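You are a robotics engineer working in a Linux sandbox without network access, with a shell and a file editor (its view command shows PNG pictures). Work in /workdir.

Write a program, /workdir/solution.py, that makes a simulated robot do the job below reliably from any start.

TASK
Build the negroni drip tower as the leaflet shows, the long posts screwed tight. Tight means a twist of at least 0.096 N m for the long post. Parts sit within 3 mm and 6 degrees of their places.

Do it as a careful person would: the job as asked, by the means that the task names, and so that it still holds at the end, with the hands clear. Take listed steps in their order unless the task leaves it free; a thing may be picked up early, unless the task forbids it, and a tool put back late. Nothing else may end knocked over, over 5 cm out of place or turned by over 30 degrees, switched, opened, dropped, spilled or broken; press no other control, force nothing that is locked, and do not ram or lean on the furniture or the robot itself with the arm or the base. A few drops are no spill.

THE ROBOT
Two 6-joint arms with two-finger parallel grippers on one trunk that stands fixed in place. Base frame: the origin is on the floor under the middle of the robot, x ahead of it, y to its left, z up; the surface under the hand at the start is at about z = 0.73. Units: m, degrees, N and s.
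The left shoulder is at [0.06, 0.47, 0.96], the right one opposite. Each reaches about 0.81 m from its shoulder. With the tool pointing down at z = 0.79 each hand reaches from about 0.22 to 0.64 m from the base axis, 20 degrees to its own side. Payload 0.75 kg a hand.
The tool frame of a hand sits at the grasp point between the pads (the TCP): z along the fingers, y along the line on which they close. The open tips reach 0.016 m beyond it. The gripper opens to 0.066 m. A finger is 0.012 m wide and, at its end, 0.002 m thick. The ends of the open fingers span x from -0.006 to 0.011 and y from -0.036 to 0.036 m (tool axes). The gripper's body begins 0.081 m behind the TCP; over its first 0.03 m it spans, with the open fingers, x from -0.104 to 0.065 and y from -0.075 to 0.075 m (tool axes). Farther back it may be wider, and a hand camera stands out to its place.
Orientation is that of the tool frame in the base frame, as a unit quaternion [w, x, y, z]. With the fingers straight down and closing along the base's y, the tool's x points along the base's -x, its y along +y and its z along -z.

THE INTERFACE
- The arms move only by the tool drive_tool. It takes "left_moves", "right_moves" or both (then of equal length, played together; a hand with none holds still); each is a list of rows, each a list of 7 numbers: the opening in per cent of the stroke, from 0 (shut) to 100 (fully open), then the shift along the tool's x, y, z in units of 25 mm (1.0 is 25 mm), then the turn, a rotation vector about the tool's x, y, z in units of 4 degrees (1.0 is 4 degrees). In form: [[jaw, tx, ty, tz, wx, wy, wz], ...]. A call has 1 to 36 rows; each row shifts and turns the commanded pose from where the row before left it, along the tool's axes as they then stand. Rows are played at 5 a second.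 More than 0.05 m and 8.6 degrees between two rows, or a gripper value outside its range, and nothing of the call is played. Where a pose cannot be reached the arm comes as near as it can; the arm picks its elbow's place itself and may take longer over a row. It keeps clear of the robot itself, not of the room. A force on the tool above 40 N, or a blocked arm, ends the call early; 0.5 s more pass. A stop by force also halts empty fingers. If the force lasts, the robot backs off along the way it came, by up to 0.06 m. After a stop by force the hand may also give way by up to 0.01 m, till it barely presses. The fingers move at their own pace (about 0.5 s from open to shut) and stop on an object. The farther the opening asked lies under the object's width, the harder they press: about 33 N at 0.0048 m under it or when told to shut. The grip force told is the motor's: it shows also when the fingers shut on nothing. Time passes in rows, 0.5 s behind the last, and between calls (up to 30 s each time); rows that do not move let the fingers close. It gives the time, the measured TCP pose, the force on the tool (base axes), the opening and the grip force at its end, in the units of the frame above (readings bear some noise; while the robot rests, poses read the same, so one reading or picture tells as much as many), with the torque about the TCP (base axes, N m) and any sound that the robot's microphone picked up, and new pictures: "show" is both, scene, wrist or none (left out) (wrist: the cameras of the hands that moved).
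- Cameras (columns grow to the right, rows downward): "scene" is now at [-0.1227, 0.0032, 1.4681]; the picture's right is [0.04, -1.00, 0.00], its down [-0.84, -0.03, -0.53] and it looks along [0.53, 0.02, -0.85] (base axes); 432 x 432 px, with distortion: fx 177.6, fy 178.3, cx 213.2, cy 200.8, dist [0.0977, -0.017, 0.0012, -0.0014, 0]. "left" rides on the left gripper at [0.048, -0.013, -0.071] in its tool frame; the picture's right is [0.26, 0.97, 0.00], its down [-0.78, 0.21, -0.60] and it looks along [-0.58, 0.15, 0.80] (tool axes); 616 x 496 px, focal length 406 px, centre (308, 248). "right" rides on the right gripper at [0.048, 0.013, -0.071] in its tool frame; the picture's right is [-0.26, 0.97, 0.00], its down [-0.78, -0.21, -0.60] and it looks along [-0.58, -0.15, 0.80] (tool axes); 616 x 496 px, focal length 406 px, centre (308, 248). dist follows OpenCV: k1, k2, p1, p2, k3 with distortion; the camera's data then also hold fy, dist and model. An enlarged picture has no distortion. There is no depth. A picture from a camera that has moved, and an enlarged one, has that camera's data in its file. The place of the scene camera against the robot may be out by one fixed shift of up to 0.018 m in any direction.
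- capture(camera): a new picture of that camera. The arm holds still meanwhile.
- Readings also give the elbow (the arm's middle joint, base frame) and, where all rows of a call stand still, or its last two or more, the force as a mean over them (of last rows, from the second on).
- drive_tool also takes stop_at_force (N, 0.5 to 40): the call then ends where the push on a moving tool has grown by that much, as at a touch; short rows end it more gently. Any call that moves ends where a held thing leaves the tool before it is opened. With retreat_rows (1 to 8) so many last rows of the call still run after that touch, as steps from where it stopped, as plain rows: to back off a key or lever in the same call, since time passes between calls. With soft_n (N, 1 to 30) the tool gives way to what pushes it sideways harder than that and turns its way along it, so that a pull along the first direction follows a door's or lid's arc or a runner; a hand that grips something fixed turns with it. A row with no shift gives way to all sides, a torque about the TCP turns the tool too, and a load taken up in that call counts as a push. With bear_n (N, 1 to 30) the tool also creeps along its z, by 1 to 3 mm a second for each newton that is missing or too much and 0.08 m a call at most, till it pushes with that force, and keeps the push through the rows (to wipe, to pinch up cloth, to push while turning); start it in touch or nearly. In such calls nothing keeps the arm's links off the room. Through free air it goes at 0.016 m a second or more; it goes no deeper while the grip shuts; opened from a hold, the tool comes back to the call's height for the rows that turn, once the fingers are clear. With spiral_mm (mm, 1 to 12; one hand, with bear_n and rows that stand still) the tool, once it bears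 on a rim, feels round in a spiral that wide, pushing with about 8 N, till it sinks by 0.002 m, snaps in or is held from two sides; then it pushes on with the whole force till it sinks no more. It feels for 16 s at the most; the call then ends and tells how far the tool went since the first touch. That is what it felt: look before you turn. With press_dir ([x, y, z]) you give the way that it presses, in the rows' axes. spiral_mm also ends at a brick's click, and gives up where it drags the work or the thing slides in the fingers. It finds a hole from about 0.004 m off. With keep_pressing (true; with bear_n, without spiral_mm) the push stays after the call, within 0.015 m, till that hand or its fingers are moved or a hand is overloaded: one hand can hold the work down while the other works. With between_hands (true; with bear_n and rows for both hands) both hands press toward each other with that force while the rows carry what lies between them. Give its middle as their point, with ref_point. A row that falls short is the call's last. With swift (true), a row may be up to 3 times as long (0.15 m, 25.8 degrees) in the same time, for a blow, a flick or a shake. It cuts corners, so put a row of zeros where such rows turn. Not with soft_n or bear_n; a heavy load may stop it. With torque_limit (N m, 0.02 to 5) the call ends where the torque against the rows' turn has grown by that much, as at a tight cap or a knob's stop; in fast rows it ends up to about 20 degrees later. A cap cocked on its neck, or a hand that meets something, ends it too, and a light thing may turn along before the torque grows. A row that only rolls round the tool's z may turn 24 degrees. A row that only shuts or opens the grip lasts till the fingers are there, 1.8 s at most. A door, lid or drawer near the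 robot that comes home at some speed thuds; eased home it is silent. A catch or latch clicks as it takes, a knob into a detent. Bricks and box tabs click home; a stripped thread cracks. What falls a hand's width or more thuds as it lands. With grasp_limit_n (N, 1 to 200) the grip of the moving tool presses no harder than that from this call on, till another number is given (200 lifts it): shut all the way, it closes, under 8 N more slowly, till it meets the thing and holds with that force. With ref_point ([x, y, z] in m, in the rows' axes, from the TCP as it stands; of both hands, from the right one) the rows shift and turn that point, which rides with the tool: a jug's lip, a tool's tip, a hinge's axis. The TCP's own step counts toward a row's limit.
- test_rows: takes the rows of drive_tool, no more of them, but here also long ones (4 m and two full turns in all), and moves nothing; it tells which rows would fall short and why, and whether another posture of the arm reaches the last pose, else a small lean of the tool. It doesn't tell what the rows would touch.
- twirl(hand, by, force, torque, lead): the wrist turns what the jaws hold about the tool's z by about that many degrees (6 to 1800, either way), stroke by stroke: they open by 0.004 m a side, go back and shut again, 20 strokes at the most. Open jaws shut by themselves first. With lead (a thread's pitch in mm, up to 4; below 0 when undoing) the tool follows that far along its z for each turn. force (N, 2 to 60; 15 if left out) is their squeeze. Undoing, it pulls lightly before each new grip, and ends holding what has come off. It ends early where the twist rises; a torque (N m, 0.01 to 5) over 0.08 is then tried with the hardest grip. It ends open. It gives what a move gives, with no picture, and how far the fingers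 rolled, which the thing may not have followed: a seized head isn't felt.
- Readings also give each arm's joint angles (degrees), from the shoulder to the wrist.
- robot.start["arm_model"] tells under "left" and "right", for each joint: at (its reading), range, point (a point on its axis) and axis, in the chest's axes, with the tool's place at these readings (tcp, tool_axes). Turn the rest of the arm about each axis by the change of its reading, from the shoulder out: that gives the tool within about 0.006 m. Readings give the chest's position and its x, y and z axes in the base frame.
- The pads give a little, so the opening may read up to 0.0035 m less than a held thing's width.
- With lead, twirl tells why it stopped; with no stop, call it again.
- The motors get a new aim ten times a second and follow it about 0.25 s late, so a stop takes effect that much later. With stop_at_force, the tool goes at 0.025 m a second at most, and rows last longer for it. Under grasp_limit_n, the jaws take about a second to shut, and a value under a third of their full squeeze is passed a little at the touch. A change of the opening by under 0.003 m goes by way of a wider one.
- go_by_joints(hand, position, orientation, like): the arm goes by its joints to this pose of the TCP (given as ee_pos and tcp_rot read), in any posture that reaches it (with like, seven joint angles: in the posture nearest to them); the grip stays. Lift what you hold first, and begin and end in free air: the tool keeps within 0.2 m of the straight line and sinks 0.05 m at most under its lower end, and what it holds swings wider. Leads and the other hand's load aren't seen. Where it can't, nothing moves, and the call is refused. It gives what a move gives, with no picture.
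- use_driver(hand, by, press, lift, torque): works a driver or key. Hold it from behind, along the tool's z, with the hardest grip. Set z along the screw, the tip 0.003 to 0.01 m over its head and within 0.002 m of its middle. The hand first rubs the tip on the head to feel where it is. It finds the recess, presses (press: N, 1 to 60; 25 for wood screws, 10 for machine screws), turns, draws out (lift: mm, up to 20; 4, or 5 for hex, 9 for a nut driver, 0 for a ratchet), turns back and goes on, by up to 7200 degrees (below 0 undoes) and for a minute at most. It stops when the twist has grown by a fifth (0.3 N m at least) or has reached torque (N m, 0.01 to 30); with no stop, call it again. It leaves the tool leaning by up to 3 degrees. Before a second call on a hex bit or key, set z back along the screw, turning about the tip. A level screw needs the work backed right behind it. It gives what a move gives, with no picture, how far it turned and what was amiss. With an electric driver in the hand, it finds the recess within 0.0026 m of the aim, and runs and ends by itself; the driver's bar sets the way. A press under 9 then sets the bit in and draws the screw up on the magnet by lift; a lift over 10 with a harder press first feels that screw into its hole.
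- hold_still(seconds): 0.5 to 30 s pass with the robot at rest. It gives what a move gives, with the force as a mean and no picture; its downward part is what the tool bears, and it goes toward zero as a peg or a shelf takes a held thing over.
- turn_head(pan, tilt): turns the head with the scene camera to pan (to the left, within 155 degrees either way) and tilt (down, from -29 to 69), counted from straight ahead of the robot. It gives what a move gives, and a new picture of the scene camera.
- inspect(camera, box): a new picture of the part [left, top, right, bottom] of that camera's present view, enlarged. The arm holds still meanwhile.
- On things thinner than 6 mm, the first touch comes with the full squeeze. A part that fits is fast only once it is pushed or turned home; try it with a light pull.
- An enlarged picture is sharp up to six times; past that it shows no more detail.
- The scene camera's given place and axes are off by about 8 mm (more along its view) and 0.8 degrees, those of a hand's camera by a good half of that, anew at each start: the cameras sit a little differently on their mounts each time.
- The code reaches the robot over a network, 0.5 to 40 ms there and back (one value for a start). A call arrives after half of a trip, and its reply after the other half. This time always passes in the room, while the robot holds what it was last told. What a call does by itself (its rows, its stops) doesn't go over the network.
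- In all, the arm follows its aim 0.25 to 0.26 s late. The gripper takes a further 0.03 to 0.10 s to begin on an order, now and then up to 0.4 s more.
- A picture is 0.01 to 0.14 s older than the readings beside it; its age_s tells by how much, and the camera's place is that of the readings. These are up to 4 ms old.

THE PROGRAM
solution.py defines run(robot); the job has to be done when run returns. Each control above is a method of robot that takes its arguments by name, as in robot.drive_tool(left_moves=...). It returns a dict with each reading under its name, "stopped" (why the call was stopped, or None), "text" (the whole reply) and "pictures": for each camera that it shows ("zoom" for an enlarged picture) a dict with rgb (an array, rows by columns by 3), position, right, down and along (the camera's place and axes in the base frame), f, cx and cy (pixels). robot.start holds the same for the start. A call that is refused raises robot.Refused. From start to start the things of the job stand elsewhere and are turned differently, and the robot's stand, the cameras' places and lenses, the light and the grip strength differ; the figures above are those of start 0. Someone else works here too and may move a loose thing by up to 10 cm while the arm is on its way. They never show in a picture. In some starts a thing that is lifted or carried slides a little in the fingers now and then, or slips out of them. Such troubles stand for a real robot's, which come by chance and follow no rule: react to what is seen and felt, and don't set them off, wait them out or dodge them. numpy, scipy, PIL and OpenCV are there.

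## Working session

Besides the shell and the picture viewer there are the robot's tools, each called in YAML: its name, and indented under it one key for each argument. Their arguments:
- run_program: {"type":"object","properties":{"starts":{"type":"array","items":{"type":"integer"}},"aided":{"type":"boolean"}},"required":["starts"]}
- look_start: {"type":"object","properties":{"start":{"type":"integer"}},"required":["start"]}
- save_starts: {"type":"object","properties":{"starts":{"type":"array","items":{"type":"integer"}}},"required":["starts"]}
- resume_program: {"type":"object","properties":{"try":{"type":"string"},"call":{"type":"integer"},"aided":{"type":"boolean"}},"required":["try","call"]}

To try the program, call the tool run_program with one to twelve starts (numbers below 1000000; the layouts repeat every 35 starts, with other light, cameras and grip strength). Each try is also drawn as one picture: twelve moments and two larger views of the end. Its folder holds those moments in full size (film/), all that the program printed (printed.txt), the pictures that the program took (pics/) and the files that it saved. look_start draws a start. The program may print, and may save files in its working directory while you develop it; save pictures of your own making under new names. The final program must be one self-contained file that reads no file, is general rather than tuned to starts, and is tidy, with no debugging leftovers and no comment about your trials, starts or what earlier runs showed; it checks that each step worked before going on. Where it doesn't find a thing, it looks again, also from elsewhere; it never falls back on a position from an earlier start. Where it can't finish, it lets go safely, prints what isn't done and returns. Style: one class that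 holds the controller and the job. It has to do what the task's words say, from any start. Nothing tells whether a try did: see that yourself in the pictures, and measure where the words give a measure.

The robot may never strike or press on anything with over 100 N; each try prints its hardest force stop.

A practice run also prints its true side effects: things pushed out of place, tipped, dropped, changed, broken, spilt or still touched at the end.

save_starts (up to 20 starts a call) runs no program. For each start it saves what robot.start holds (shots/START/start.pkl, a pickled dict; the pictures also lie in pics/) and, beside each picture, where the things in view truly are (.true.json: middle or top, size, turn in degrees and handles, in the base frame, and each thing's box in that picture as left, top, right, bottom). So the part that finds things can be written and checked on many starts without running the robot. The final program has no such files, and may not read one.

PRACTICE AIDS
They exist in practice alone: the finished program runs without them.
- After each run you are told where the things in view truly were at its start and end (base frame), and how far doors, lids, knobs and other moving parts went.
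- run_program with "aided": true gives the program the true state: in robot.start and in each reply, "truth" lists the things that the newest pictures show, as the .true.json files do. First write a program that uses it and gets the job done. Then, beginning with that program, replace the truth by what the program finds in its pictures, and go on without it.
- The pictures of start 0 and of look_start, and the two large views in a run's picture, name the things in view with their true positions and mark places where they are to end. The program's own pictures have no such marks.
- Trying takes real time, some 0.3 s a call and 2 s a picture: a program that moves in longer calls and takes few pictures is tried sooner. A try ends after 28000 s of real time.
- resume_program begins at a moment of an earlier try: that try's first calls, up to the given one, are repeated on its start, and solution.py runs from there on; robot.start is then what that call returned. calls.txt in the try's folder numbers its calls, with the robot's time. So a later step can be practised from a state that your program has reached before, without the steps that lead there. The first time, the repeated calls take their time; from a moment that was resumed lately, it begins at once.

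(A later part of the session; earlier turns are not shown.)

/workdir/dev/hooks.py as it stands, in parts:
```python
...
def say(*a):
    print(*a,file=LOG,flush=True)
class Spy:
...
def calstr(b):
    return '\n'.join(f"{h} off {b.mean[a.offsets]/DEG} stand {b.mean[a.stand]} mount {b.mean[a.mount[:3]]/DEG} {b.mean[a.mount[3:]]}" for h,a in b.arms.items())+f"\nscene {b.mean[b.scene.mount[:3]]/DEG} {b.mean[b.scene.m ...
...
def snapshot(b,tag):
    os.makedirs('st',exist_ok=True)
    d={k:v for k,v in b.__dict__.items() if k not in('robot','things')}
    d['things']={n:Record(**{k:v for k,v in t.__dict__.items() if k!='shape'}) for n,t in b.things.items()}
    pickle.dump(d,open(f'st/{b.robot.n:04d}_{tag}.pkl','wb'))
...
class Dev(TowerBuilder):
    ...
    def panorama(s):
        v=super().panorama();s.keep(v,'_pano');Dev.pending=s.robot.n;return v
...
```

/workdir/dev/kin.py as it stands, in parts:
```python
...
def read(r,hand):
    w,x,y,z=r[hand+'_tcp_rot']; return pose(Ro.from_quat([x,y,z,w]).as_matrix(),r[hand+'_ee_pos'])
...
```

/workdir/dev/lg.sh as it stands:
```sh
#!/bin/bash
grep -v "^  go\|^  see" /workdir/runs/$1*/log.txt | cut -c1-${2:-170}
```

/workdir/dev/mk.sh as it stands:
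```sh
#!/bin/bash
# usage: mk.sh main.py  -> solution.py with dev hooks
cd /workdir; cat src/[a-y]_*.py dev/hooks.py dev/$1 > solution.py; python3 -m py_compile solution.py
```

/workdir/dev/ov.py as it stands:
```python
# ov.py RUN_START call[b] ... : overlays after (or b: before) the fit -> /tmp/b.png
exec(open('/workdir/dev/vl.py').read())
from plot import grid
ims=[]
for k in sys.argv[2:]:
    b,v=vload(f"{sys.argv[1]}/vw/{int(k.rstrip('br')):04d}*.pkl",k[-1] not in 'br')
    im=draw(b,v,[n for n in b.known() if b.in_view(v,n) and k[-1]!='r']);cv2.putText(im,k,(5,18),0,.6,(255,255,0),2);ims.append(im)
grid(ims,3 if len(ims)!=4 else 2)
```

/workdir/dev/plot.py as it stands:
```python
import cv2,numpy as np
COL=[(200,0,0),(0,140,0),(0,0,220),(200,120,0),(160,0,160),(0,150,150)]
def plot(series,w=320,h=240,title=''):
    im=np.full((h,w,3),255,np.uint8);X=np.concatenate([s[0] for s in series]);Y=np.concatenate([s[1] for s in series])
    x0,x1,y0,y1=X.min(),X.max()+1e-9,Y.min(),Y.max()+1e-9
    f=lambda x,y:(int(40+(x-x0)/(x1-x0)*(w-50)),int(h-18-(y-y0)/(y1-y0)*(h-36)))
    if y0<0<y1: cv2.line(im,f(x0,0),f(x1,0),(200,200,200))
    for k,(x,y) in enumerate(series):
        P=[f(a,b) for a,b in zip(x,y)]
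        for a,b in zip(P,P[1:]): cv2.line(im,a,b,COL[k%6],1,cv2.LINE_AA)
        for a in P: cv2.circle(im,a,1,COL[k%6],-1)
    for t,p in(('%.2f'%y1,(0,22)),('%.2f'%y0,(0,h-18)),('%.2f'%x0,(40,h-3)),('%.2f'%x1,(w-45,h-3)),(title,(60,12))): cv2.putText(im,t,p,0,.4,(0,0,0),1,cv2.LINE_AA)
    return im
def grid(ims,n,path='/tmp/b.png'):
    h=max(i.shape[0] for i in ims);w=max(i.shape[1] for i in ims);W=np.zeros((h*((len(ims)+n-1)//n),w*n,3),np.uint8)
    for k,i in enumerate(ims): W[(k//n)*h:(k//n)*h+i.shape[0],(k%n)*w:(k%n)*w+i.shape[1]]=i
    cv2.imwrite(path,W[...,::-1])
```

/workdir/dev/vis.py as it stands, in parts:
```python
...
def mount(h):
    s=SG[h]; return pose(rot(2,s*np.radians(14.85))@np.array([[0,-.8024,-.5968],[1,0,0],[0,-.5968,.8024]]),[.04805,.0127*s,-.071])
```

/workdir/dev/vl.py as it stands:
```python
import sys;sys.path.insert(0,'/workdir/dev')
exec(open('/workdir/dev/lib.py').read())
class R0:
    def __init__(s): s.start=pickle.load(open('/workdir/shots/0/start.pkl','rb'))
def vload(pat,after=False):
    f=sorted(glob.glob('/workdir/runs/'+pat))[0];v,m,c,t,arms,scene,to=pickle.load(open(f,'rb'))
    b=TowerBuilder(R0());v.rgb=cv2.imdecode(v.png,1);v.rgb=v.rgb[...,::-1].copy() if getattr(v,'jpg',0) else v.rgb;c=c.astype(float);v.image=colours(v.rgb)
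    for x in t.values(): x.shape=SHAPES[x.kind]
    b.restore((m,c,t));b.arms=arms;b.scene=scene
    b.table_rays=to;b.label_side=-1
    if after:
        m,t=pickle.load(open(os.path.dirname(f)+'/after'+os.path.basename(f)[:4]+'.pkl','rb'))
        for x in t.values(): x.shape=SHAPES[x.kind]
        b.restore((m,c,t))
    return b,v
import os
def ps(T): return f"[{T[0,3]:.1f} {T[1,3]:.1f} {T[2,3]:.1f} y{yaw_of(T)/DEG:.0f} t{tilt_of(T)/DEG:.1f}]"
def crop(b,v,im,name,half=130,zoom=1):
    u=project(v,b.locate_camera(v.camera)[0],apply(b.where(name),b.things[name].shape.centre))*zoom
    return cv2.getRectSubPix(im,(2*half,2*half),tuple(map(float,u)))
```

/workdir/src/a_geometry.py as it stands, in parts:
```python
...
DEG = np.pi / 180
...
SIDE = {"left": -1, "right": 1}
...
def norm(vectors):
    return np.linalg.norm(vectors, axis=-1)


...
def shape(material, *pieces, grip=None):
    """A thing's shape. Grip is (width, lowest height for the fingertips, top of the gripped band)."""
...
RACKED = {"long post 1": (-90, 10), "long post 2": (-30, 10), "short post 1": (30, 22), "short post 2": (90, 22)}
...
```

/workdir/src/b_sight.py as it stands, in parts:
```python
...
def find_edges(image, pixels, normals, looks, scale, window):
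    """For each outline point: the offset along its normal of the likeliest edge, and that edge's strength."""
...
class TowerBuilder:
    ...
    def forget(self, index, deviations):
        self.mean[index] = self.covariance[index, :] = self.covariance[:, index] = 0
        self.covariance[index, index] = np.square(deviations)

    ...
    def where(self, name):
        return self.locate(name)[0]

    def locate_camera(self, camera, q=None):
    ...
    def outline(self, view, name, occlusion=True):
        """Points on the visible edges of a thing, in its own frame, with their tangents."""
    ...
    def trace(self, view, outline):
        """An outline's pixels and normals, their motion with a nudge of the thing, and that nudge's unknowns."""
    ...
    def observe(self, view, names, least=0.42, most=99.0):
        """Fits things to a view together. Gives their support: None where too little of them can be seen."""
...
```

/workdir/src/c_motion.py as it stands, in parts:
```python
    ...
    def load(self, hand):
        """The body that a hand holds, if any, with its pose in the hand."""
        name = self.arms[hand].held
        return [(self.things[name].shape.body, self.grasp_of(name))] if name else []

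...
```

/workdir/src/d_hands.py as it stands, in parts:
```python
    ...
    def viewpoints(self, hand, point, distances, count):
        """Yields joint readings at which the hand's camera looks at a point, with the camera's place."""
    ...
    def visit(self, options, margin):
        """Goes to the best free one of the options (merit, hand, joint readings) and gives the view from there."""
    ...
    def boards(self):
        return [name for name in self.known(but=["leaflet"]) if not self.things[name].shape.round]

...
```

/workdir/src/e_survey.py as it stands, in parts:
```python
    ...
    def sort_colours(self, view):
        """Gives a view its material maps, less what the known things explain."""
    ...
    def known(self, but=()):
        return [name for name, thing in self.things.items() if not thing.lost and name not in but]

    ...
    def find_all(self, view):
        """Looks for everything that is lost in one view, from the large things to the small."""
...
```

View /workdir/runs/022_start0/film.png

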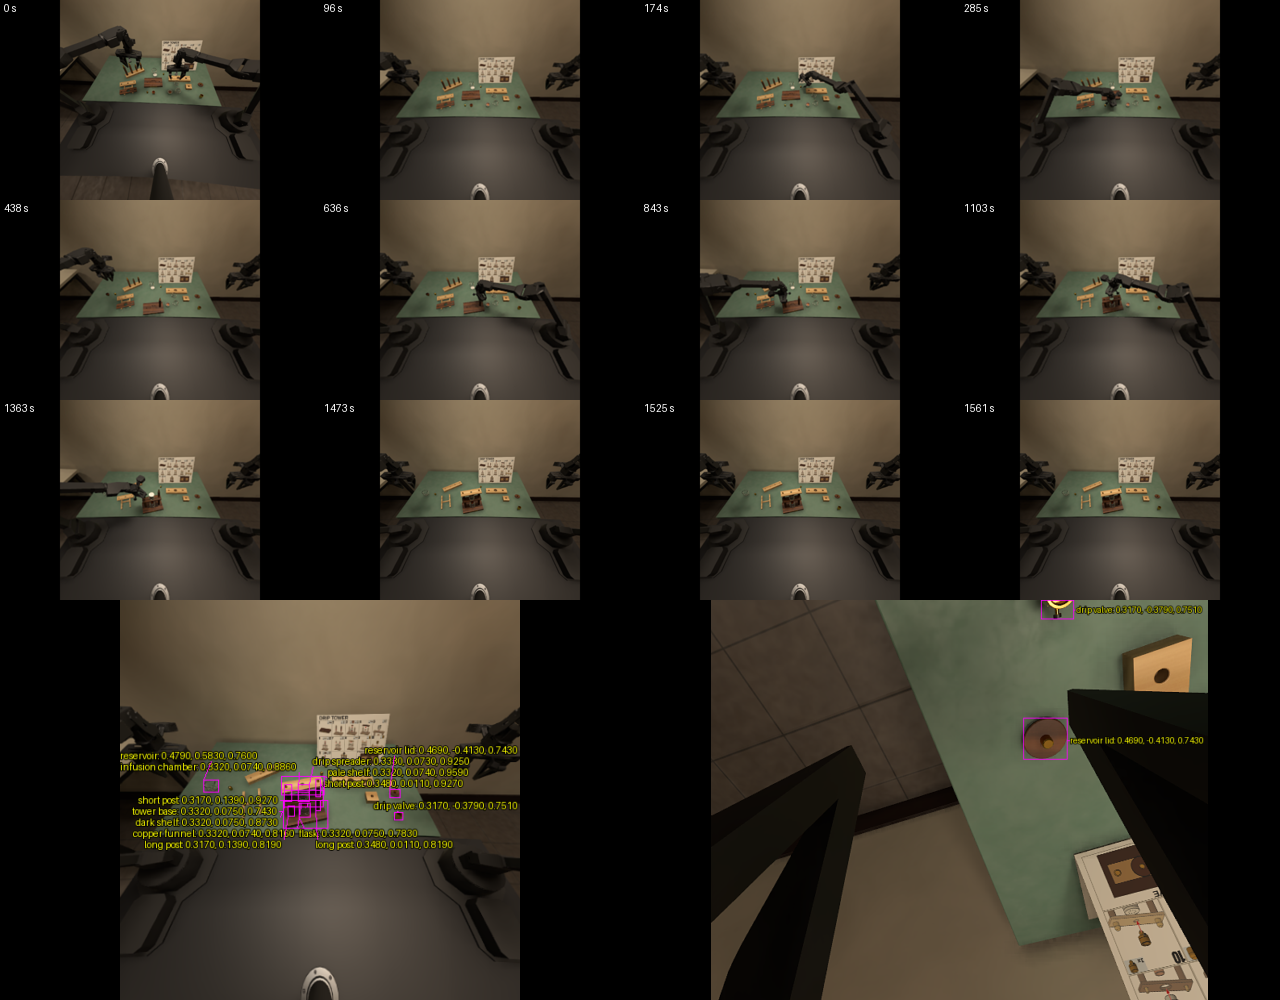

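```bash
cd /workdir && awk '/^screw_in..long post 1.. call 152/,/^withdraw/' runs/022_start0/log.txt | cut -c1-150 | tail -32; echo; awk '/^screw_in..long post 2/,/^install/' runs/022_start0/log.txt | grep "see\|roll" | cut -c1-120 | tail -22
```

```text
  go roll 280 twist 0.059 sq 19
  go roll -280 twist -0.009 sq 0
  see 164 right base:0.96/0.6 longpost1:0.93/1.3
  go 165 r 1 q [  63   43   64   -3   71 -150] err [-0.69 -0.1  -0.5 ] 0.43 F [ 5.3 10.5 -3.3] gap 37.7
  go roll 280 twist 0.093 sq 20
  go roll -280 twist -0.031 sq 0
  see 170 right base:0.82/1.8 longpost1:0.89/3.1
  go 171 r 1 q [  63   42   65   -3   71 -150] err [-0.63 -1.7  -0.38] 0.55 F [ 7.5 14.  -0.9] gap 37.7
  go 172 r 1 q [  63   42   65   -3   71 -150] err [ 0.57 -0.   -0.57] 0.26 F [ -5.9 -11.6  -0.6] gap 37.7
  go roll 280 twist 0.043 sq 19
  go roll -280 twist -0.006 sq 0
  see 177 right base:0.89/0.2 longpost1:0.89/1.2
  go 178 r 1 q [  63   42   65   -3   71 -150] err [-0.99  1.45  0.28] 0.21 F [ 0.5  0.7 -5.4] gap 37.7
  go 179 r 1 q [  63   42   65   -3   71 -150] err [-1.79 -0.15  0.98] 0.32 F [ 7.5 13.7 -1.1] gap 37.7
  go roll 280 twist 0.052 sq 19
  go roll -280 twist -0.031 sq 0
  see 184 right base:0.84/1.5 longpost1:0.90/2.6
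  go 185 r 1 q [  63   42   66   -3   70 -150] err [ 0.84 -0.98  0.53] 0.36 F [-2.  -2.7  1.6] gap 37.8
  go 186 r 1 q [  63   42   66   -3   70 -150] err [-0.26 -0.18 -0.76] 0.30 F [-0.7 -1.9  1.8] gap 37.8
  go roll 280 twist 0.008 sq 17
  go roll 4 twist 0.054 sq 18
  go roll 4 twist 0.032 sq 17
  go roll 4 twist 0.053 sq 17
  go roll 4 twist 0.036 sq 17
  go roll 4 twist 0.036 sq 17
  go roll -300 twist 0.012 sq 0
  see 196 right base:0.87/0.1 longpost1:0.90/1.1
  go 197 r 1 q [  63   42   66   -3   70 -150] err [-0.64 -0.16 -3.72] 0.18 F [ 0.7  2.  -4.9] gap 37.8
  go 198 r 1 q [  63   42   66   -3   70 -150] err [-0.44  0.14 -1.72] 0.28 F [-0.7 -0.8 -5.8] gap 37.8
  CALL 200 drive_tool | stopped in row 12 (right hand): the held thing left the tool; the commanded pose is now the measured one | right joints allow 
!! call 200 screw_in['long post 1'] Failure the right arm was stopped: stopped in row 12 (right hand): the held thing left the tool; the commanded pos
withdraw[] call 200 t=525.4 cpu=68

  see 376 left base:1.00/0.3 longpost2:0.86/1.1
  go roll 280 twist 0.062 sq 20
  go roll -280 twist -0.011 sq 0
  see 383 left base:1.00/0.2 longpost2:0.91/0.8
  go roll 280 twist 0.008 sq 19
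  go roll -280 twist -0.015 sq 0
  see 388 left base:1.00/1.0 longpost2:0.89/1.4
  go roll 280 twist 0.010 sq 19
  go roll 4 twist 0.087 sq 19
  go roll 4 twist 0.080 sq 19
  go roll 4 twist 0.010 sq 19
  go roll 4 twist 0.072 sq 20
  go roll 4 twist 0.139 sq 20
  go roll -300 twist -0.033 sq 0
  see 398 left base:1.00/0.2 longpost2:0.84/1.0
  go roll 280 twist 0.111 sq 19
  go roll 4 twist 0.163 sq 19
  go roll 4 twist 0.128 sq 19
  go roll 4 twist 0.194 sq 19
  go roll 4 twist 0.181 sq 19
  go roll 4 twist 0.188 sq 19
  see 408 left base:0.94/0.3 longpost2:0.91/0.4
```

```bash
cd /workdir && dev/lg.sh 022_start5 | grep -v "misfit\|find_all\|^scan" | head -90
```

```text
work[] call 0 t=0.0 cpu=0
  ex 44 lid [ 441 -425  743] err[-3 -6  0] t0/0
  ex 48 spreader [ 596 -407  737] err[-4 -2  0] t0/0
  ex 50 chamber [ 295 -343  758] err[0 1 0] t0/0
  ex 52 valve [ 419 -255  752] err[-4  0  1] t0/0 dyaw-89.9
  ex 54 reservoir [ 414 -136  761] err[-1  1  1] t0/0
  ex 56 basket [ 299 -132  749] err[1 1 1] t0/0
  ex 58 funnel [524 -91 746] err[-3 -2  0] t0/0
  ex 60 flask [338 -41 763] err[-1  0  0] t0/0
  ex 62 finial 1 [302  81 743] err[-1  1  0] t0/0
  ex 64 finial 2 [333 132 743] err[-1 -1  0] t0/0
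  label 1 base [475  49 743] err[0 0 0] t0/0 dyaw-0.0
  site [474.8 49.0 730.1 y91 t0.1] [302.0 10.0 730.1 y91 t0.1]
relocate['flask'] call 74 t=256.2 cpu=53
  held right tilt 0 gap 53.1
  slid 82 flask [1.4 2.2 27.9 y-120 t179.9]
  lower 88 flask -1.1
relocate['finial 1'] call 91 t=303.5 cpu=59
  held left tilt 0 gap 16.8
  lower 108 finial 1 -0.8
relocate['finial 2'] call 111 t=349.2 cpu=64
  held left tilt 0 gap 16.8
  lower 124 finial 2 -1.0
  ex 129 finial 2 [481 572 743] err[0 1 0] t0/0
drag[] call 129 t=385.1 cpu=68
  dragged base [302   3 743] err[-1  0  0] t0/0 dyaw-0.2 site [302.0 10.0 730.1 y91 t0.1]
install['long post 1'] call 145 t=424.5 cpu=72
  held left tilt 20 gap 19.5
  lower 163 long post 1 1.0
  seat 166 long post 1 [300 -64 825] err[0 0 1] t0/0
screw_in['long post 1'] call 166 t=463.8 cpu=73
install['long post 2'] call 234 t=586.1 cpu=74
  held left tilt 20 gap 19.5
  slid 257 long post 2 [0.8 1.7 103.7 y75 t158.9]
  lower 257 long post 2 7.9
  slid 269 long post 2 [0.6 0.7 103.4 y75 t159.3]
  lower 269 long post 2 1.1
  seat 272 long post 2 [310  61 825] err[ 0 -1  1] t0/0
screw_in['long post 2'] call 272 t=649.8 cpu=75
  CALL 312 drive_tool | stopped in row 12 (left hand): the held thing left the tool; the commanded pose is now the measured one | left joints allow a turn about the tool'
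!! call 312 screw_in['long post 2'] Failure the left arm was stopped: stopped in row 12 (left hand): the held thing left the tool; the commanded pose is now the measured 
withdraw[] call 312 t=730.7 cpu=77
work[] call 318 t=745.5 cpu=77
  ex 331 flask [ 517 -495  763] err[-1 -2  0] t0/0
  ex 333 lid [ 444 -421  743] err[ 0 -2  0] t0/0
  ex 335 spreader [ 596 -409  737] err[-4 -4  0] t0/0
screw_in['long post 2'] call 335 t=769.4 cpu=90
install['flask'] call 358 t=818.0 cpu=91
  held right tilt 35 gap 51.6
  lower 381 flask 2.5
  lower 391 flask 2.0
  lower 401 flask 1.7
  seat 404 flask [304 -10 784] err[-3  1  1] t0/0
install['funnel'] call 404 t=897.3 cpu=95
  held right tilt 20 gap 29.1
  lower 425 funnel 1.9
  lower 435 funnel 1.8
  lower 447 funnel 1.7
  seat 450 funnel [304  -9 817] err[-3  0  1] t0/0
install['dark shelf'] call 450 t=969.6 cpu=98
  held left tilt 0 gap 53.1
  lower 474 dark shelf -0.0
  seat 477 dark shelf [306 -10 874] err[0 1 1] t0/0 dyaw0.3
install['chamber'] call 477 t=1023.7 cpu=99
  held right tilt 0 gap 46.5
  slid 499 chamber [2.0 1.1 47.3 y-150 t178.1]
  lower 499 chamber 0.7
!! call 506 check_seat['chamber'] Failure the chamber is not where it was ['check_seat', 'miss']
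withdraw[] call 506 t=1092.8 cpu=102
work[] call 510 t=1103.4 cpu=102
  ex 523 lid [ 444 -421  743] err[ 0 -2  0] t0/0
  ex 525 spreader [ 596 -410  737] err[-4 -5  0] t0/0
  ex 529 chamber [308 -12 883] err[ 2 -2 -3] t0/0
install['chamber'] call 529 t=1140.6 cpu=114
  held right tilt 0 gap 46.5
  slid 539 chamber [1.1 0.6 43.5 y-150 t179.2]
  slid 548 chamber [2.0 1.0 41.2 y-150 t179.3]
  lower 548 chamber 2.8
  lower 556 chamber 18.6
  lower 565 chamber 15.9
  lower 575 chamber 18.9
  lower 585 chamber 18.5
  lower 593 chamber 18.3
  lower 603 chamber 19.5
  lower 614 chamber 2.6
  lower 625 chamber 18.8
!! call 626 install['chamber'] Failure the chamber does not go into its place ['install', 'place']
withdraw[] call 626 t=1267.2 cpu=123
put_down['chamber'] call 628 t=1269.0 cpu=123
  slid 634 chamber [2.1 0.9 41.0 y-150 t178.4]
```

```bash
cd /workdir && awk '/^install..chamber.. call 477/,/lower 556/' runs/022_start5/log.txt | grep "see" | grep "chamber" | cut -c1-150 | head -40; export OMP_NUM_THREADS=1; ls runs/022_start5/vw | grep -v after | awk '$1>"0477" && $1<"0550"' | tr '\n' ' '
```

```text
  see 481 right chamber:0.60/0.8
  see 486 right chamber:0.76/1.8
  see 486 right chamber:0.83/4.3
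  see 489 right chamber:0.70/0.1
  see 489 right chamber:0.75/2.2
  see 491 right chamber:0.74/0.1
  see 491 right chamber:0.72/2.0
  see 499 right chamber:0.63/0.0
  see 499 right chamber:0.78/0.3
  see 502 right base:0.79/0.6 longpost2:0.40/0.7 funnel:0.58/0.6 darkshelf:0.37/0.5 chamber:0.71/3.0
  see 506 left base:0.90/0.2 longpost1:0.44/0.1 longpost2:0.83/0.3 darkshelf:0.71/0.2 chamber:0.41/0.2
  see 521 scene chamber:0.62/7.8
  see 529 left chamber:0.51/3.3
  see 534 right chamber:0.67/2.0
  see 539 right chamber:0.64/1.6
  see 539 right chamber:0.85/4.7
  see 541 right chamber:0.79/0.1
  see 541 right chamber:0.82/2.7
  see 543 right chamber:0.79/0.0
  see 543 right chamber:0.84/2.4
  see 548 right chamber:0.79/0.0
  see 548 right chamber:0.88/2.6
  see 550 right chamber:0.82/0.0
  see 550 right chamber:0.81/0.2
  see 552 right chamber:0.83/0.0
  see 552 right chamber:0.87/0.3
  see 556 right chamber:0.85/0.0
  see 556 right chamber:0.83/0.1
0477.pkl 0481.pkl 0486.pkl 0489.pkl 0491.pkl 0499.pkl 0502.pkl 0506.pkl 0521_pano.pkl 0523.pkl 0525.pkl 0529.pkl 0534.pkl 0539.pkl 0541.pkl 0543.pkl 0548.pkl 
```

```bash
cd /workdir && export OMP_NUM_THREADS=1; python3 dev/ov.py 022_start5 486r 486 502r 548r 548 502
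```

```text
(no output)
```

View /tmp/b.png

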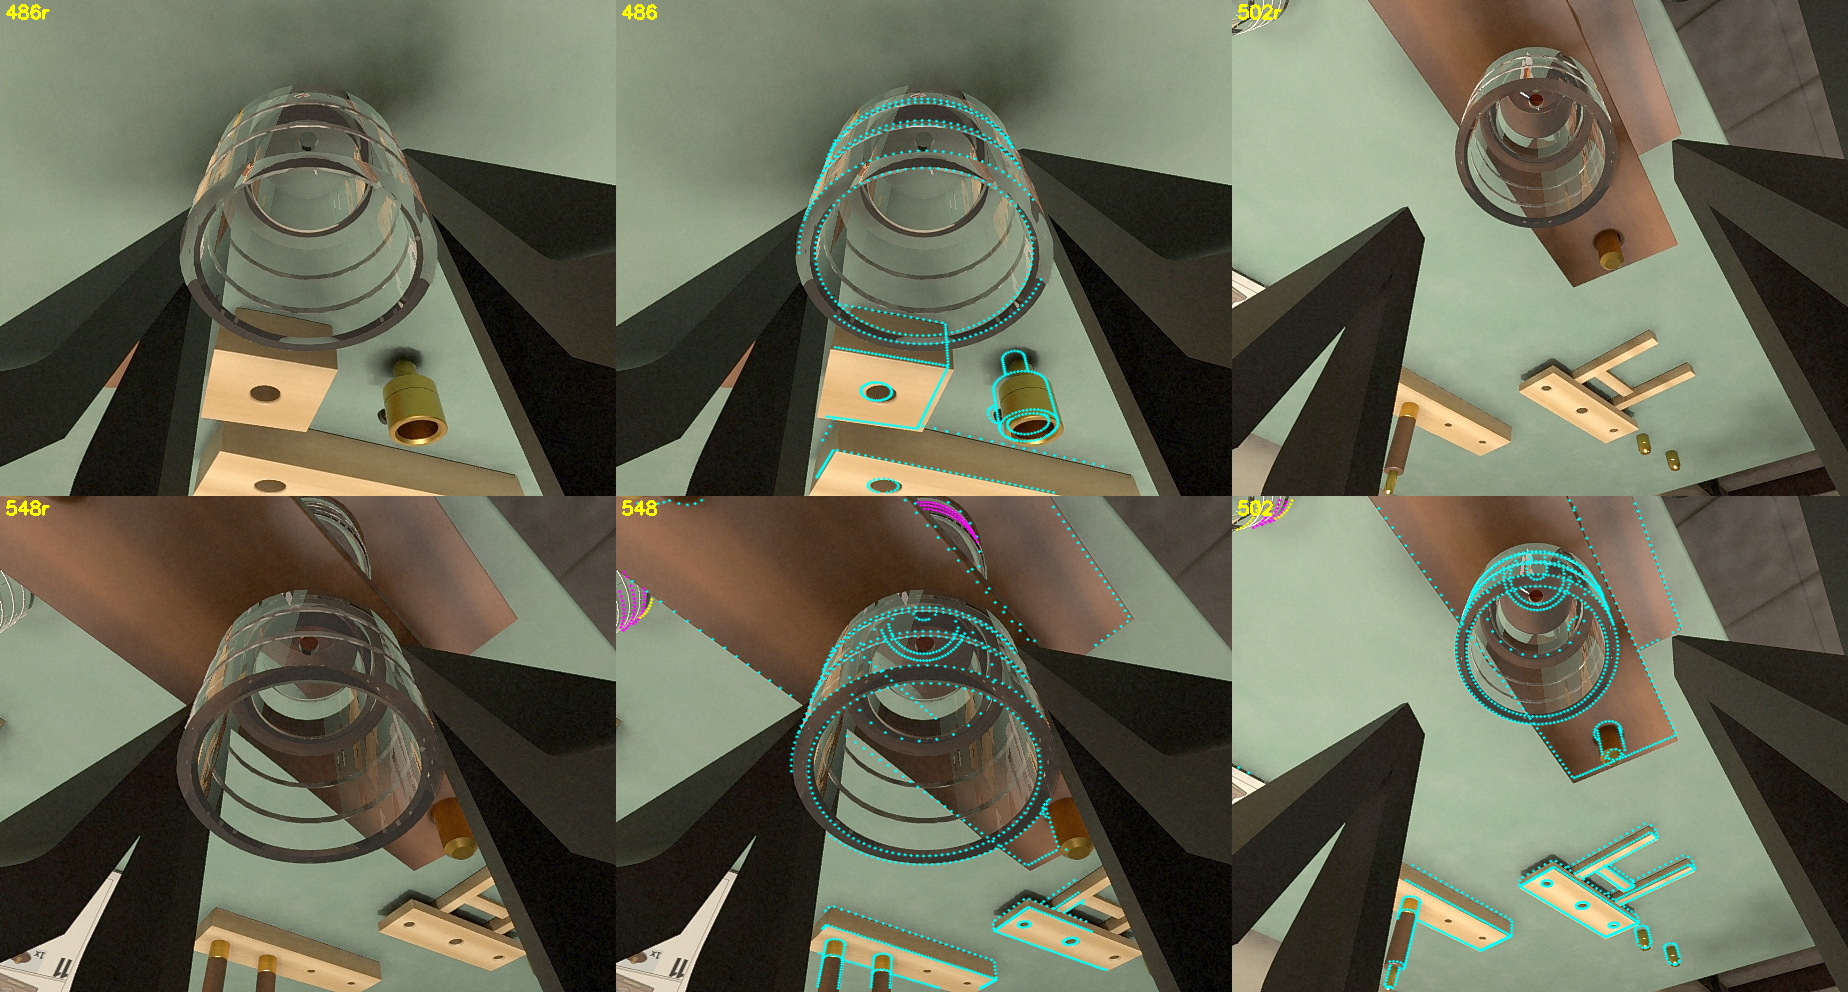

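```bash
cd /workdir && cat > dev/c1.py <<'E'
exec(open('/workdir/dev/vl.py').read())
fs=sorted(glob.glob(f'/workdir/runs/{sys.argv[1]}/vw/0*.pkl'));h=sys.argv[2];last=None
for f in fs[:int(sys.argv[3])]:
    v,m,c,t,arms,scene,to=pickle.load(open(f,'rb'));a=arms[h]
    if v.camera!=h: continue
    x=np.r_[m[a.offsets]/DEG,m[a.stand],m[a.mount[:3]]/DEG,m[a.mount[3:]]]
    if last is None or np.abs((x-last)/np.r_[[.25]*6,[1.5]*3,[.15]*3,[.7]*3]).max()>1:
        sd=np.sqrt(np.diag(c));s=np.r_[sd[a.offsets]/DEG,sd[a.stand],sd[a.mount[:3]]/DEG,sd[a.mount[3:]]]
        print(os.path.basename(f)[:4],np.round(x,1),a.held or '');last=x
print('sd  ',s)
E
export OMP_NUM_THREADS=1; python3 dev/c1.py 022_start5 right 135;python3 dev/c1.py 022_start5 left 135; grep "^  see" runs/022_start5/log.txt | sed -n 28,50p | cut -c1-200
```

```text
0033 [0. 0. 0. 0. 0. 0. 0. 0. 0. 0. 0. 0. 0. 0. 0.] 
0035 [ 1.5  0.1  0.1 -7.   0.9 -3.3 -0.8  5.   0.3  0.   0.1 -0.2  0.5  0.9  0.5] 
0037 [ 1.4  0.4  0.1 -8.   0.7 -3.   0.8  9.8  2.9 -0.2  0.7  0.3  2.5 -2.9 -2.9] 
0039 [ 2.2  1.3 -0.6 -7.8  0.5 -2.1  1.2  4.7  2.  -0.   0.4  0.2 -1.2 -0.3 -6.3] 
0044 [ 2.2  1.8 -1.  -7.6  0.4 -2.2 -0.4  3.2  5.2 -0.2  0.3  0.1 -1.2 -1.4 -4.9] 
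0054 [ 2.3  1.7 -0.8 -7.6  0.3 -2.1  0.2  2.6  6.5 -0.1  0.3  0.1 -1.1 -1.9 -3.8] 
0368 [ 2.3  1.6 -0.8 -7.6  0.3 -2.  -0.3  1.7  7.7 -0.1  0.3  0.1 -0.9 -2.3 -1.9] flask
sd   [0.12 0.06 0.08 0.03 0.07 0.44 1.59 1.3  0.57 0.03 0.26 0.35 0.4  0.25 0.28]
0018 [0. 0. 0. 0. 0. 0. 0. 0. 0. 0. 0. 0. 0. 0. 0.] 
0020 [ 0.7  0.4 -0.1 -2.6  1.3 -2.4 10.2 -7.9 -1.5  0.2 -0.   0.1 -0.3  2.3  2.4] 
0022 [ 0.3  0.3 -0.1 -2.5  1.6 -2.7  5.7 -4.3 -2.6  0.  -0.   0.2 -3.5  6.4  7.3] 
0025 [ 1.   0.5 -0.2 -2.7  1.7 -1.9  7.2 -2.1  1.8 -0.5  0.1  0.2 -2.2  4.1 10. ] 
0028 [ 0.7  0.4 -0.3 -2.9  1.6 -2.2  3.6 -3.6  2.  -0.3 -0.   0.2 -1.4  3.1 11.7] 
0069 [ 1.   0.5 -0.3 -2.9  1.5 -2.2  4.6 -0.6  3.  -0.3 -0.   0.2 -1.3  2.8 12.1] 
0119 [ 1.   0.6 -0.4 -2.9  1.5 -2.3  4.2 -0.4  4.5 -0.3 -0.   0.1 -1.3  2.5 12.6] finial 2
0248 [ 1.   0.6 -0.4 -2.9  1.4 -2.4  4.4 -0.1  4.6 -0.3  0.1 -0.  -1.5  2.4 12.8] long post 2
sd   [0.12 0.05 0.05 0.03 0.05 0.38 0.94 1.3  0.49 0.03 0.23 0.31 0.35 0.19 0.2 ]
  see 18 left leaflet:0.91/0.5 flask:0.12/0.3 funnel:0.75/0.1 basket:0.21/0.3 spreader:0.88/0.2
  see 20 left shelfrest:0.47/0.2 darkshelf:0.88/0.2 paleshelf:0.92/0.1
  see 22 left base:0.86/1.1 rack:0.84/0.1 shelfrest:0.49/1.2 darkshelf:0.83/1.5 paleshelf:0.89/1.1
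  see 22 left leaflet:0.47/0.2 longpost1:1.00/0.2 longpost2:0.93/0.1 shortpost1:0.94/0.1 shortpost2:0.89/0.1
  see 25 left base:0.87/0.5 rack:0.98/0.2 shelfrest:0.61/0.3 longblock:0.96/0.8 smallblock:0.57/1.3 darkshelf:0.87/0.3 paleshelf:0.90/0.3
  see 25 left leaflet:0.72/0.1 flask:0.42/0.1 funnel:0.83/0.1 chamber:0.38/0.2 basket:0.73/0.2 shortpost1:0.84/0.1 shortpost2:0.82/0.1 finial1:0.86/0.1 finial2:0.57/0.2 valve:0.41/0.1 reservoir:0.49/0
  see 28 left base:0.73/0.0 longblock:1.00/0.1 smallblock:1.00/0.1
  see 28 left leaflet:0.84/0.1 flask:0.19/0.1 funnel:0.79/0.1 basket:0.30/0.1 finial1:0.46/0.4 valve:0.74/0.2 reservoir:0.47/0.2 lid:0.89/0.2
  see 33 right base:0.61/0.1 rack:0.99/0.2 shelfrest:0.75/0.1 longblock:0.96/0.1 darkshelf:0.65/0.1 paleshelf:0.89/0.1
  see 33 right longpost1:0.97/0.2 longpost2:0.98/0.2 flask:0.19/0.2 funnel:0.90/0.3 shortpost1:0.96/0.1 shortpost2:0.86/0.0
  see 35 right longblock:0.76/0.2 smallblock:0.97/0.2
  see 35 right chamber:0.41/0.5 valve:0.75/0.5 lid:0.85/0.5
  see 37 right base:0.76/1.2 rack:1.00/0.1 longblock:0.98/2.2
  see 37 right leaflet:1.00/0.0 longpost2:1.00/0.1 flask:0.11/0.1 funnel:0.81/0.1 shortpost1:1.00/0.0 finial1:0.17/0.1 reservoir:0.21/0.1
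  see 39 right longblock:0.61/0.0 smallblock:0.36/0.0
  see 39 right leaflet:0.49/0.3 chamber:0.10/0.3 spreader:0.29/0.2 valve:0.24/0.2 lid:0.36/0.3
  see 42 right longblock:0.68/0.2 smallblock:0.78/0.2
  see 42 right leaflet:0.81/0.5 chamber:0.14/0.5 basket:0.26/0.4 spreader:0.92/0.6 valve:0.53/0.5 lid:0.74/0.5
  see 44 right longblock:0.42/0.0 smallblock:0.50/0.0
  see 44 right lid:0.84/1.0
  see 46 right longblock:0.13/0.0
  see 46 right spreader:0.96/1.0
  see 48 right longblock:0.51/0.0
```

```bash
cd /workdir && cat > dev/x11.py <<'E'
def run(robot):
    b=Dev(Spy(robot));t0=time.time()
    try:
        v=b.panorama();b.sort_colours(v);b.find_all(v);snapshot(b,'found');log=[]
        for hand in SIDE:
            for k in range(32):
                ns=[n for n in b.boards() if n!='shelf rest' and norm(b.where(n)[:2,3]-(60,-470*SIDE[hand]))<760];n=ns[k%len(ns)] if k%3 else 'base'
                opts=[(b.random.uniform(),hand,q) for q,_ in b.viewpoints(hand,b.where(n)[:3,3]+(0,0,20),(200,330),600)]
                q0=b.arms[hand].q.copy()
                try: b.visit(opts,55);log.append((b.robot.n,hand,q0,b.arms[hand].q.copy(),b.arms[hand].way.copy(),b.robot.last[hand+'_joint angles'],b.arms[hand].command))
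                except Failure as e: say(e)
        pickle.dump((log,b.robot.truth,robot.start['arm_model']),open('log.pkl','wb'))
    except Exception: print(traceback.format_exc()[-600:])
E
dev/mk.sh x11.py
```

```text
(no output)
```

run_program:
  starts: [5,3,12,7]
  aided: true

```text
start 5: the program ran to its end; ended at 470 s after 152 calls; force stops 0; side effects: none; picture: runs/023_start5/film.png
truly, at the start (base frame, m): tower base middle [0.475, 0.049, 0.743], turned -89.0 degrees; short post middle [0.668, 0.222, 0.801], turned -85.0 degrees; short post middle [0.673, 0.162, 0.801], turned -85.0 degrees; dark shelf middle [0.407, 0.344, 0.749], turned -84.0 degrees; pale shelf middle [0.506, 0.355, 0.749], turned -84.0 degrees; flask middle [0.339, -0.041, 0.763], turned -59.0 degrees; copper funnel middle [0.527, -0.089, 0.746], turned 136.0 degrees; infusion chamber middle [0.295, -0.344, 0.758], turned 83.0 degrees; peel basket middle [0.298, -0.133, 0.748], turned -106.0 degrees; drip spreader middle [0.6, -0.405, 0.737], turned 174.0 degrees; drip valve middle [0.423, -0.255, 0.751], turned 74.0 degrees; reservoir middle [0.415, -0.137, 0.76], turned 88.0 degrees; reservoir lid middle [0.444, -0.419, 0.743], turned 163.0 degrees; long post middle [0.658, 0.341, 0.815], turned 95.0 degrees; long post middle [0.663, 0.281, 0.815], turned 95.0 degrees; shelf rest middle [0.457, 0.35, 0.737], turned -84.0 degrees
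truly, at the end (base frame, m): tower base middle [0.475, 0.049, 0.743], turned -89.0 degrees; short post middle [0.668, 0.222, 0.801], turned -85.0 degrees; short post middle [0.673, 0.162, 0.801], turned -85.0 degrees; finial middle [0.334, 0.133, 0.743], turned -145.0 degrees; dark shelf middle [0.407, 0.344, 0.749], turned -84.0 degrees; pale shelf middle [0.506, 0.355, 0.749], turned -84.0 degrees; flask middle [0.339, -0.041, 0.763], turned -59.0 degrees; copper funnel middle [0.527, -0.089, 0.746], turned 136.0 degrees; infusion chamber middle [0.295, -0.344, 0.758], turned 83.0 degrees; peel basket middle [0.298, -0.133, 0.748], turned -106.0 degrees; drip spreader middle [0.6, -0.405, 0.737], turned 174.0 degrees; drip valve middle [0.423, -0.255, 0.751], turned 74.0 degrees; reservoir middle [0.415, -0.137, 0.76], turned 88.0 degrees; reservoir lid middle [0.444, -0.419, 0.743], turned 163.0 degrees; long post middle [0.658, 0.341, 0.815], turned 95.0 degrees; long post middle [0.663, 0.281, 0.815], turned 95.0 degrees

start 3: the program ran to its end; ended at 463 s after 152 calls; force stops 0; side effects: none; picture: runs/023_start3/film.png
truly, at the start (base frame, m): tower base middle [0.518, 0.064, 0.743], turned 31.0 degrees; short post middle [0.577, 0.304, 0.801], turned -116.0 degrees; finial middle [0.351, 0.059, 0.743], turned 15.0 degrees; short post middle [0.551, 0.25, 0.801], turned -116.0 degrees; finial middle [0.399, -0.126, 0.743], turned -2.0 degrees; dark shelf middle [0.293, 0.313, 0.749], turned -82.0 degrees; pale shelf middle [0.392, 0.327, 0.749], turned -82.0 degrees; flask middle [0.334, -0.105, 0.763], turned -155.0 degrees; copper funnel middle [0.616, -0.235, 0.746], turned 17.0 degrees; infusion chamber middle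 [0.473, -0.206, 0.758], turned 28.0 degrees; peel basket middle [0.331, 0.127, 0.748], turned 99.0 degrees; drip spreader middle [0.411, -0.416, 0.737], turned -173.0 degrees; drip valve middle [0.558, -0.436, 0.751], turned -175.0 degrees; reservoir middle [0.515, -0.108, 0.773], turned 68.0 degrees; reservoir lid middle [0.348, -0.226, 0.743], turned 96.0 degrees; long post middle [0.63, 0.412, 0.815], turned 64.0 degrees
truly, at the end (base frame, m): tower base middle [0.518, 0.064, 0.743], turned 31.0 degrees; short post middle [0.577, 0.304, 0.801], turned -116.0 degrees; finial middle [0.351, 0.059, 0.743], turned 15.0 degrees; short post middle [0.551, 0.25, 0.801], turned -116.0 degrees; finial middle [0.399, -0.126, 0.743], turned -2.0 degrees; dark shelf middle [0.293, 0.313, 0.749], turned -82.0 degrees; pale shelf middle [0.392, 0.327, 0.749], turned -82.0 degrees; flask middle [0.334, -0.105, 0.763], turned -155.0 degrees; copper funnel middle [0.616, -0.235, 0.746], turned 17.0 degrees; infusion chamber middle [0.473, -0.206, 0.758], turned 28.0 degrees; peel basket middle [0.331, 0.127, 0.748], turned 99.0 degrees; drip spreader middle [0.411, -0.416, 0.737], turned -173.0 degrees; drip valve middle [0.558, -0.436, 0.751], turned -175.0 degrees; reservoir middle [0.515, -0.108, 0.773], turned 68.0 degrees; reservoir lid middle [0.348, -0.226, 0.743], turned 96.0 degrees; long post middle [0.63, 0.412, 0.815], turned 64.0 degrees

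start 12: the program ran to its end; ended at 450 s after 148 calls; force stops 0; side effects: none; picture: runs/023_start12/film.png
truly, at the start (base frame, m): tower base middle [0.52, -0.079, 0.743], turned -175.0 degrees; short post middle [0.598, 0.187, 0.801], turned -98.0 degrees; finial middle [0.351, 0.063, 0.743], turned 173.0 degrees; short post middle [0.59, 0.127, 0.801], turned -98.0 degrees; finial middle [0.301, -0.005, 0.743], turned -100.0 degrees; dark shelf middle [0.369, 0.293, 0.749], turned -96.0 degrees; pale shelf middle [0.468, 0.283, 0.749], turned -96.0 degrees; flask middle [0.407, -0.205, 0.763], turned 1.0 degrees; copper funnel middle [0.313, -0.057, 0.746], turned 93.0 degrees; infusion chamber middle [0.629, -0.244, 0.758], turned 94.0 degrees; peel basket middle [0.454, 0.135, 0.748], turned 23.0 degrees; drip spreader middle [0.316, -0.258, 0.737], turned -18.0 degrees; drip valve middle [0.447, -0.274, 0.751], turned -101.0 degrees; reservoir middle [0.452, -0.468, 0.76], turned 103.0 degrees; reservoir lid middle [0.335, -0.335, 0.743], turned 174.0 degrees; long post middle [0.614, 0.306, 0.815], turned 82.0 degrees
truly, at the end (base frame, m): tower base middle [0.52, -0.079, 0.743], turned -175.0 degrees; short post middle [0.598, 0.187, 0.801], turned -98.0 degrees; finial middle [0.351, 0.063, 0.743], turned 173.0 degrees; short post middle [0.59, 0.127, 0.801], turned -98.0 degrees; finial middle [0.301, -0.005, 0.743], turned -100.0 degrees; dark shelf middle [0.369, 0.293, 0.749], turned -96.0 degrees; pale shelf middle [0.468, 0.283, 0.749], turned -96.0 degrees; flask middle [0.407, -0.205, 0.763], turned 1.0 degrees; copper funnel middle [0.313, -0.057, 0.746], turned 93.0 degrees; infusion chamber middle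 [0.629, -0.244, 0.758], turned 94.0 degrees; peel basket middle [0.454, 0.135, 0.748], turned 23.0 degrees; drip spreader middle [0.316, -0.258, 0.737], turned -18.0 degrees; drip valve middle [0.447, -0.274, 0.751], turned -101.0 degrees; reservoir middle [0.452, -0.468, 0.76], turned 103.0 degrees; reservoir lid middle [0.335, -0.335, 0.743], turned 174.0 degrees; long post middle [0.614, 0.306, 0.815], turned 82.0 degrees

start 7: the program ran to its end; ended at 427 s after 139 calls; force stops 0; side effects: none; picture: runs/023_start7/film.png
truly, at the start (base frame, m): tower base middle [0.546, 0.128, 0.743], turned 178.0 degrees; short post middle [0.625, 0.343, 0.801], turned -76.0 degrees; finial middle [0.527, -0.006, 0.743], turned -127.0 degrees; short post middle [0.64, 0.285, 0.801], turned -76.0 degrees; finial middle [0.341, -0.09, 0.743], turned 165.0 degrees; dark shelf middle [0.406, 0.352, 0.749], turned -85.0 degrees; pale shelf middle [0.506, 0.361, 0.749], turned -85.0 degrees; flask middle [0.307, -0.291, 0.763], turned 3.0 degrees; copper funnel middle [0.375, 0.087, 0.746], turned -45.0 degrees; infusion chamber middle [0.447, -0.181, 0.758], turned 78.0 degrees; peel basket middle [0.399, -0.392, 0.748], turned 101.0 degrees; drip spreader middle [0.333, -0.192, 0.737], turned -93.0 degrees; drip valve middle [0.301, 0.116, 0.751], turned -144.0 degrees; reservoir middle [0.555, -0.389, 0.756], turned 167.0 degrees; reservoir lid middle [0.455, -0.002, 0.743], turned 124.0 degrees; long post middle [0.596, 0.459, 0.815], turned 104.0 degrees
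truly, at the end (base frame, m): tower base middle [0.546, 0.128, 0.743], turned 178.0 degrees; short post middle [0.625, 0.343, 0.801], turned -76.0 degrees; finial middle [0.527, -0.006, 0.743], turned -127.0 degrees; short post middle [0.64, 0.285, 0.801], turned -76.0 degrees; dark shelf middle [0.406, 0.352, 0.749], turned -85.0 degrees; pale shelf middle [0.506, 0.361, 0.749], turned -85.0 degrees; flask middle [0.307, -0.291, 0.763], turned 3.0 degrees; copper funnel middle [0.375, 0.087, 0.746], turned -45.0 degrees; infusion chamber middle [0.447, -0.181, 0.758], turned 78.0 degrees; peel basket middle [0.399, -0.392, 0.748], turned 101.0 degrees; drip spreader middle [0.333, -0.192, 0.737], turned -93.0 degrees; drip valve middle [0.301, 0.116, 0.751], turned -144.0 degrees; reservoir middle [0.555, -0.389, 0.756], turned 167.0 degrees; reservoir lid middle [0.455, -0.002, 0.743], turned 124.0 degrees; long post middle [0.596, 0.459, 0.815], turned 104.0 degrees; long post middle [0.61, 0.401, 0.815], turned 104.0 degrees
```

```bash
cd /workdir; cat > dev/c2.py <<'E'
exec(open('/workdir/dev/vl.py').read())
k=sys.argv[1];log,truth,am=pickle.load(open(f'/workdir/runs/023_start{k}/log.pkl','rb'))
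b=None;out=[];views=[]
for e in log:
    b1,v=vload(f'023_start{k}/vw/{e[0]:04d}.pkl');views.append((v,b1.arms,e))
    b=b or b1
for a in b.arms.values(): b.forget(a.offsets,np.array([1.5,1,1,4,4,3])*DEG);b.forget(a.mount,[.6*DEG]*3+[6]*3)
for p in range(2):
    for v,arms,e in views:
        b.arms=arms;a=arms[v.camera];b.forget(a.jitter,[.5*DEG]*3+[2]*3)
        names=[n for n in b.known(but=['leaflet','shelf rest']) if not b.things[n].shape.round or n in RACKED]
        s=b.observe(v,names,least=.6)
        if p:
            C=[]
            for n in names:
                if (s[n] or 0)>.6:
                    o=b.outline(v,n);t=b.trace(v,o);off,st=find_edges(v.image,t.pixels,t.normals,o.looks,o.scale,2);ok=(st>.06)&(abs(off)<1.5)
                    C.append((n,o.points[ok],(t.pixels+off[:,None]*t.normals)[ok],t.normals[ok]))
            out.append(dict(e=e,hand=v.camera,q=a.q,f=v.f,c=v.centre,C=C,cam=b.locate_camera(v.camera)[0],s=s))
pickle.dump((out,{n:b.where(n) for n in b.known()},{h:(b.mean[a.offsets],b.mean[a.stand],b.mean[a.mount]) for h,a in b.arms.items()},truth),open(f'/tmp/corr{k}.pkl','wb'))
print(k,calstr(b));print([round(np.mean([x for x in o['s'].values() if x] or [0]),1).item() for o in out])
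E
export OMP_NUM_THREADS=1; (for k in 5 3; do python3 dev/c2.py $k; done > /tmp/o1 2>&1 & for k in 12 7; do python3 dev/c2.py $k; done > /tmp/o2 2>&1; wait); cat /tmp/o1 /tmp/o2
```

```text
5 left off [ 0.84  0.51 -0.35 -2.97  1.65 -2.31] stand [ 4.72 -2.37  2.08] mount [-0.44  0.04  0.16] [-1.57  2.71 11.66]
right off [ 2.35  0.56 -0.15 -7.51  0.59 -2.08] stand [3.32 4.69 1.59] mount [-0.2   0.09 -0.02] [-0.55 -1.93 -1.08]
scene [ 0.33  0.48 -0.37] [-3.44  3.42  1.51]
[0.9, 0.9, 0.9, 0.9, 0.9, 0.9, 0.8, 0.9, 1.0, 0.9, 0.9, 0.9, 0.9, 0.9, 0.9, 0.9, 0.9, 0.9, 0.8, 0.9, 0.9, 0.9, 0.9, 0.9, 0.9, 0.9, 0.9, 0.9, 0.9, 0.9, 0.8, 0.9, 0.9, 0.9, 1.0, 0.9, 1.0, 0.9, 0.9, 0.9, 0.9, 0.9, 0.9, 1.0, 0.9, 0.9, 1.0, 0.9, 0.8, 0.9, 0.9, 0.9, 0.9, 0.9, 0.9, 1.0, 0.9, 1.0, 0.9, 0.9, 0.9, 0.9, 0.9, 0.9]
3 left off [-1.04 -0.16 -0.33  3.36  1.    2.5 ] stand [-14.51  -2.21   0.48] mount [ 0.03  0.07 -0.12] [ 3.02 -2.57  5.73]
right off [ 0.37 -0.07  0.17  0.09 -1.96 -2.77] stand [-18.01  -9.28   2.15] mount [-0.08  0.07 -0.03] [-5.53 -4.46 -1.31]
scene [ 0.21  0.21 -0.38] [ 1.    9.41 10.64]
[0.7, 0.8, 0.9, 0.8, 0.8, 0.9, 0.9, 0.9, 0.9, 0.9, 0.9, 0.9, 0.8, 0.9, 0.8, 0.8, 0.8, 0.9, 0.8, 0.9, 0.7, 0.8, 0.9, 0.8, 0.9, 0.9, 0.9, 0.8, 0.9, 0.9, 0.8, 0.9, 0.8, 0.9, 1.0, 0.9, 0.9, 0.9, 0.8, 0.9, 0.9, 0.8, 0.9, 0.8, 0.8, 0.9, 0.9, 0.8, 0.9, 0.9, 0.8, 0.8, 0.9, 0.8, 0.9, 0.9, 0.9, 0.9, 0.9, 0.9, 0.8, 1.0, 0.9, 1.0]
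12 left off [ 0.58  0.5  -0.63 -3.64 -0.17 -0.73] stand [0.03 2.74 3.07] mount [-0.08  0.24  0.2 ] [1.59 1.83 0.84]
right off [-0.34  0.02 -0.01  3.51 -3.34 -0.94] stand [ 1.73 -1.03  2.15] mount [-0.01 -0.37 -0.36] [ 3.22 -0.45  3.79]
scene [ 0.2  -0.14 -0.12] [ 1.77 -4.25 -5.8 ]
[0.9, 0.9, 0.9, 0.9, 0.9, 0.9, 0.9, 0.9, 0.9, 0.9, 0.9, 0.9, 0.9, 0.9, 1.0, 0.9, 0.9, 0.9, 0.9, 0.9, 0.9, 0.9, 0.9, 0.9, 0.9, 0.9, 0.9, 0.9, 0.9, 0.9, 0.9, 0.9, 0.9, 0.9, 0.9, 0.9, 0.9, 1.0, 0.9, 0.9, 0.9, 0.9, 0.9, 0.9, 0.9, 0.9, 0.9, 0.9, 0.9, 1.0, 0.9, 0.9, 0.9, 0.9, 1.0, 1.0, 0.9, 0.8, 0.8, 0.9, 0.9]
7 left off [ 0.67  0.27 -0.01 -0.38  0.72  3.55] stand [ -6.09 -12.61   2.91] mount [-0.34  0.12 -0.11] [2.17 2.3  0.39]
right off [-0.5   0.02  0.14  0.97 -0.9  -4.41] stand [-18.03 -16.26   2.05] mount [0.09 0.28 0.03] [-3.28  3.17  3.36]
scene [ 0.26  0.41 -0.25] [ 1.35  2.46 -3.35]
[0.9, 0.8, 0.9, 0.9, 0.9, 0.8, 0.9, 0.9, 0.8, 0.9, 0.9, 0.9, 0.9, 0.8, 0.8, 0.9, 0.9, 0.8, 0.9, 0.8, 0.9, 0.9, 0.8, 0.9, 0.9, 0.8, 0.9, 0.9, 0.8, 0.9, 0.9, 0.8, 0.9, 0.9, 0.9, 0.9, 0.9, 0.8, 0.9, 0.8, 0.9, 0.9, 1.0, 0.9, 0.9, 0.9, 0.9, 0.8, 0.9, 0.9, 1.0, 0.9, 0.9, 0.8, 1.0, 0.9]
```

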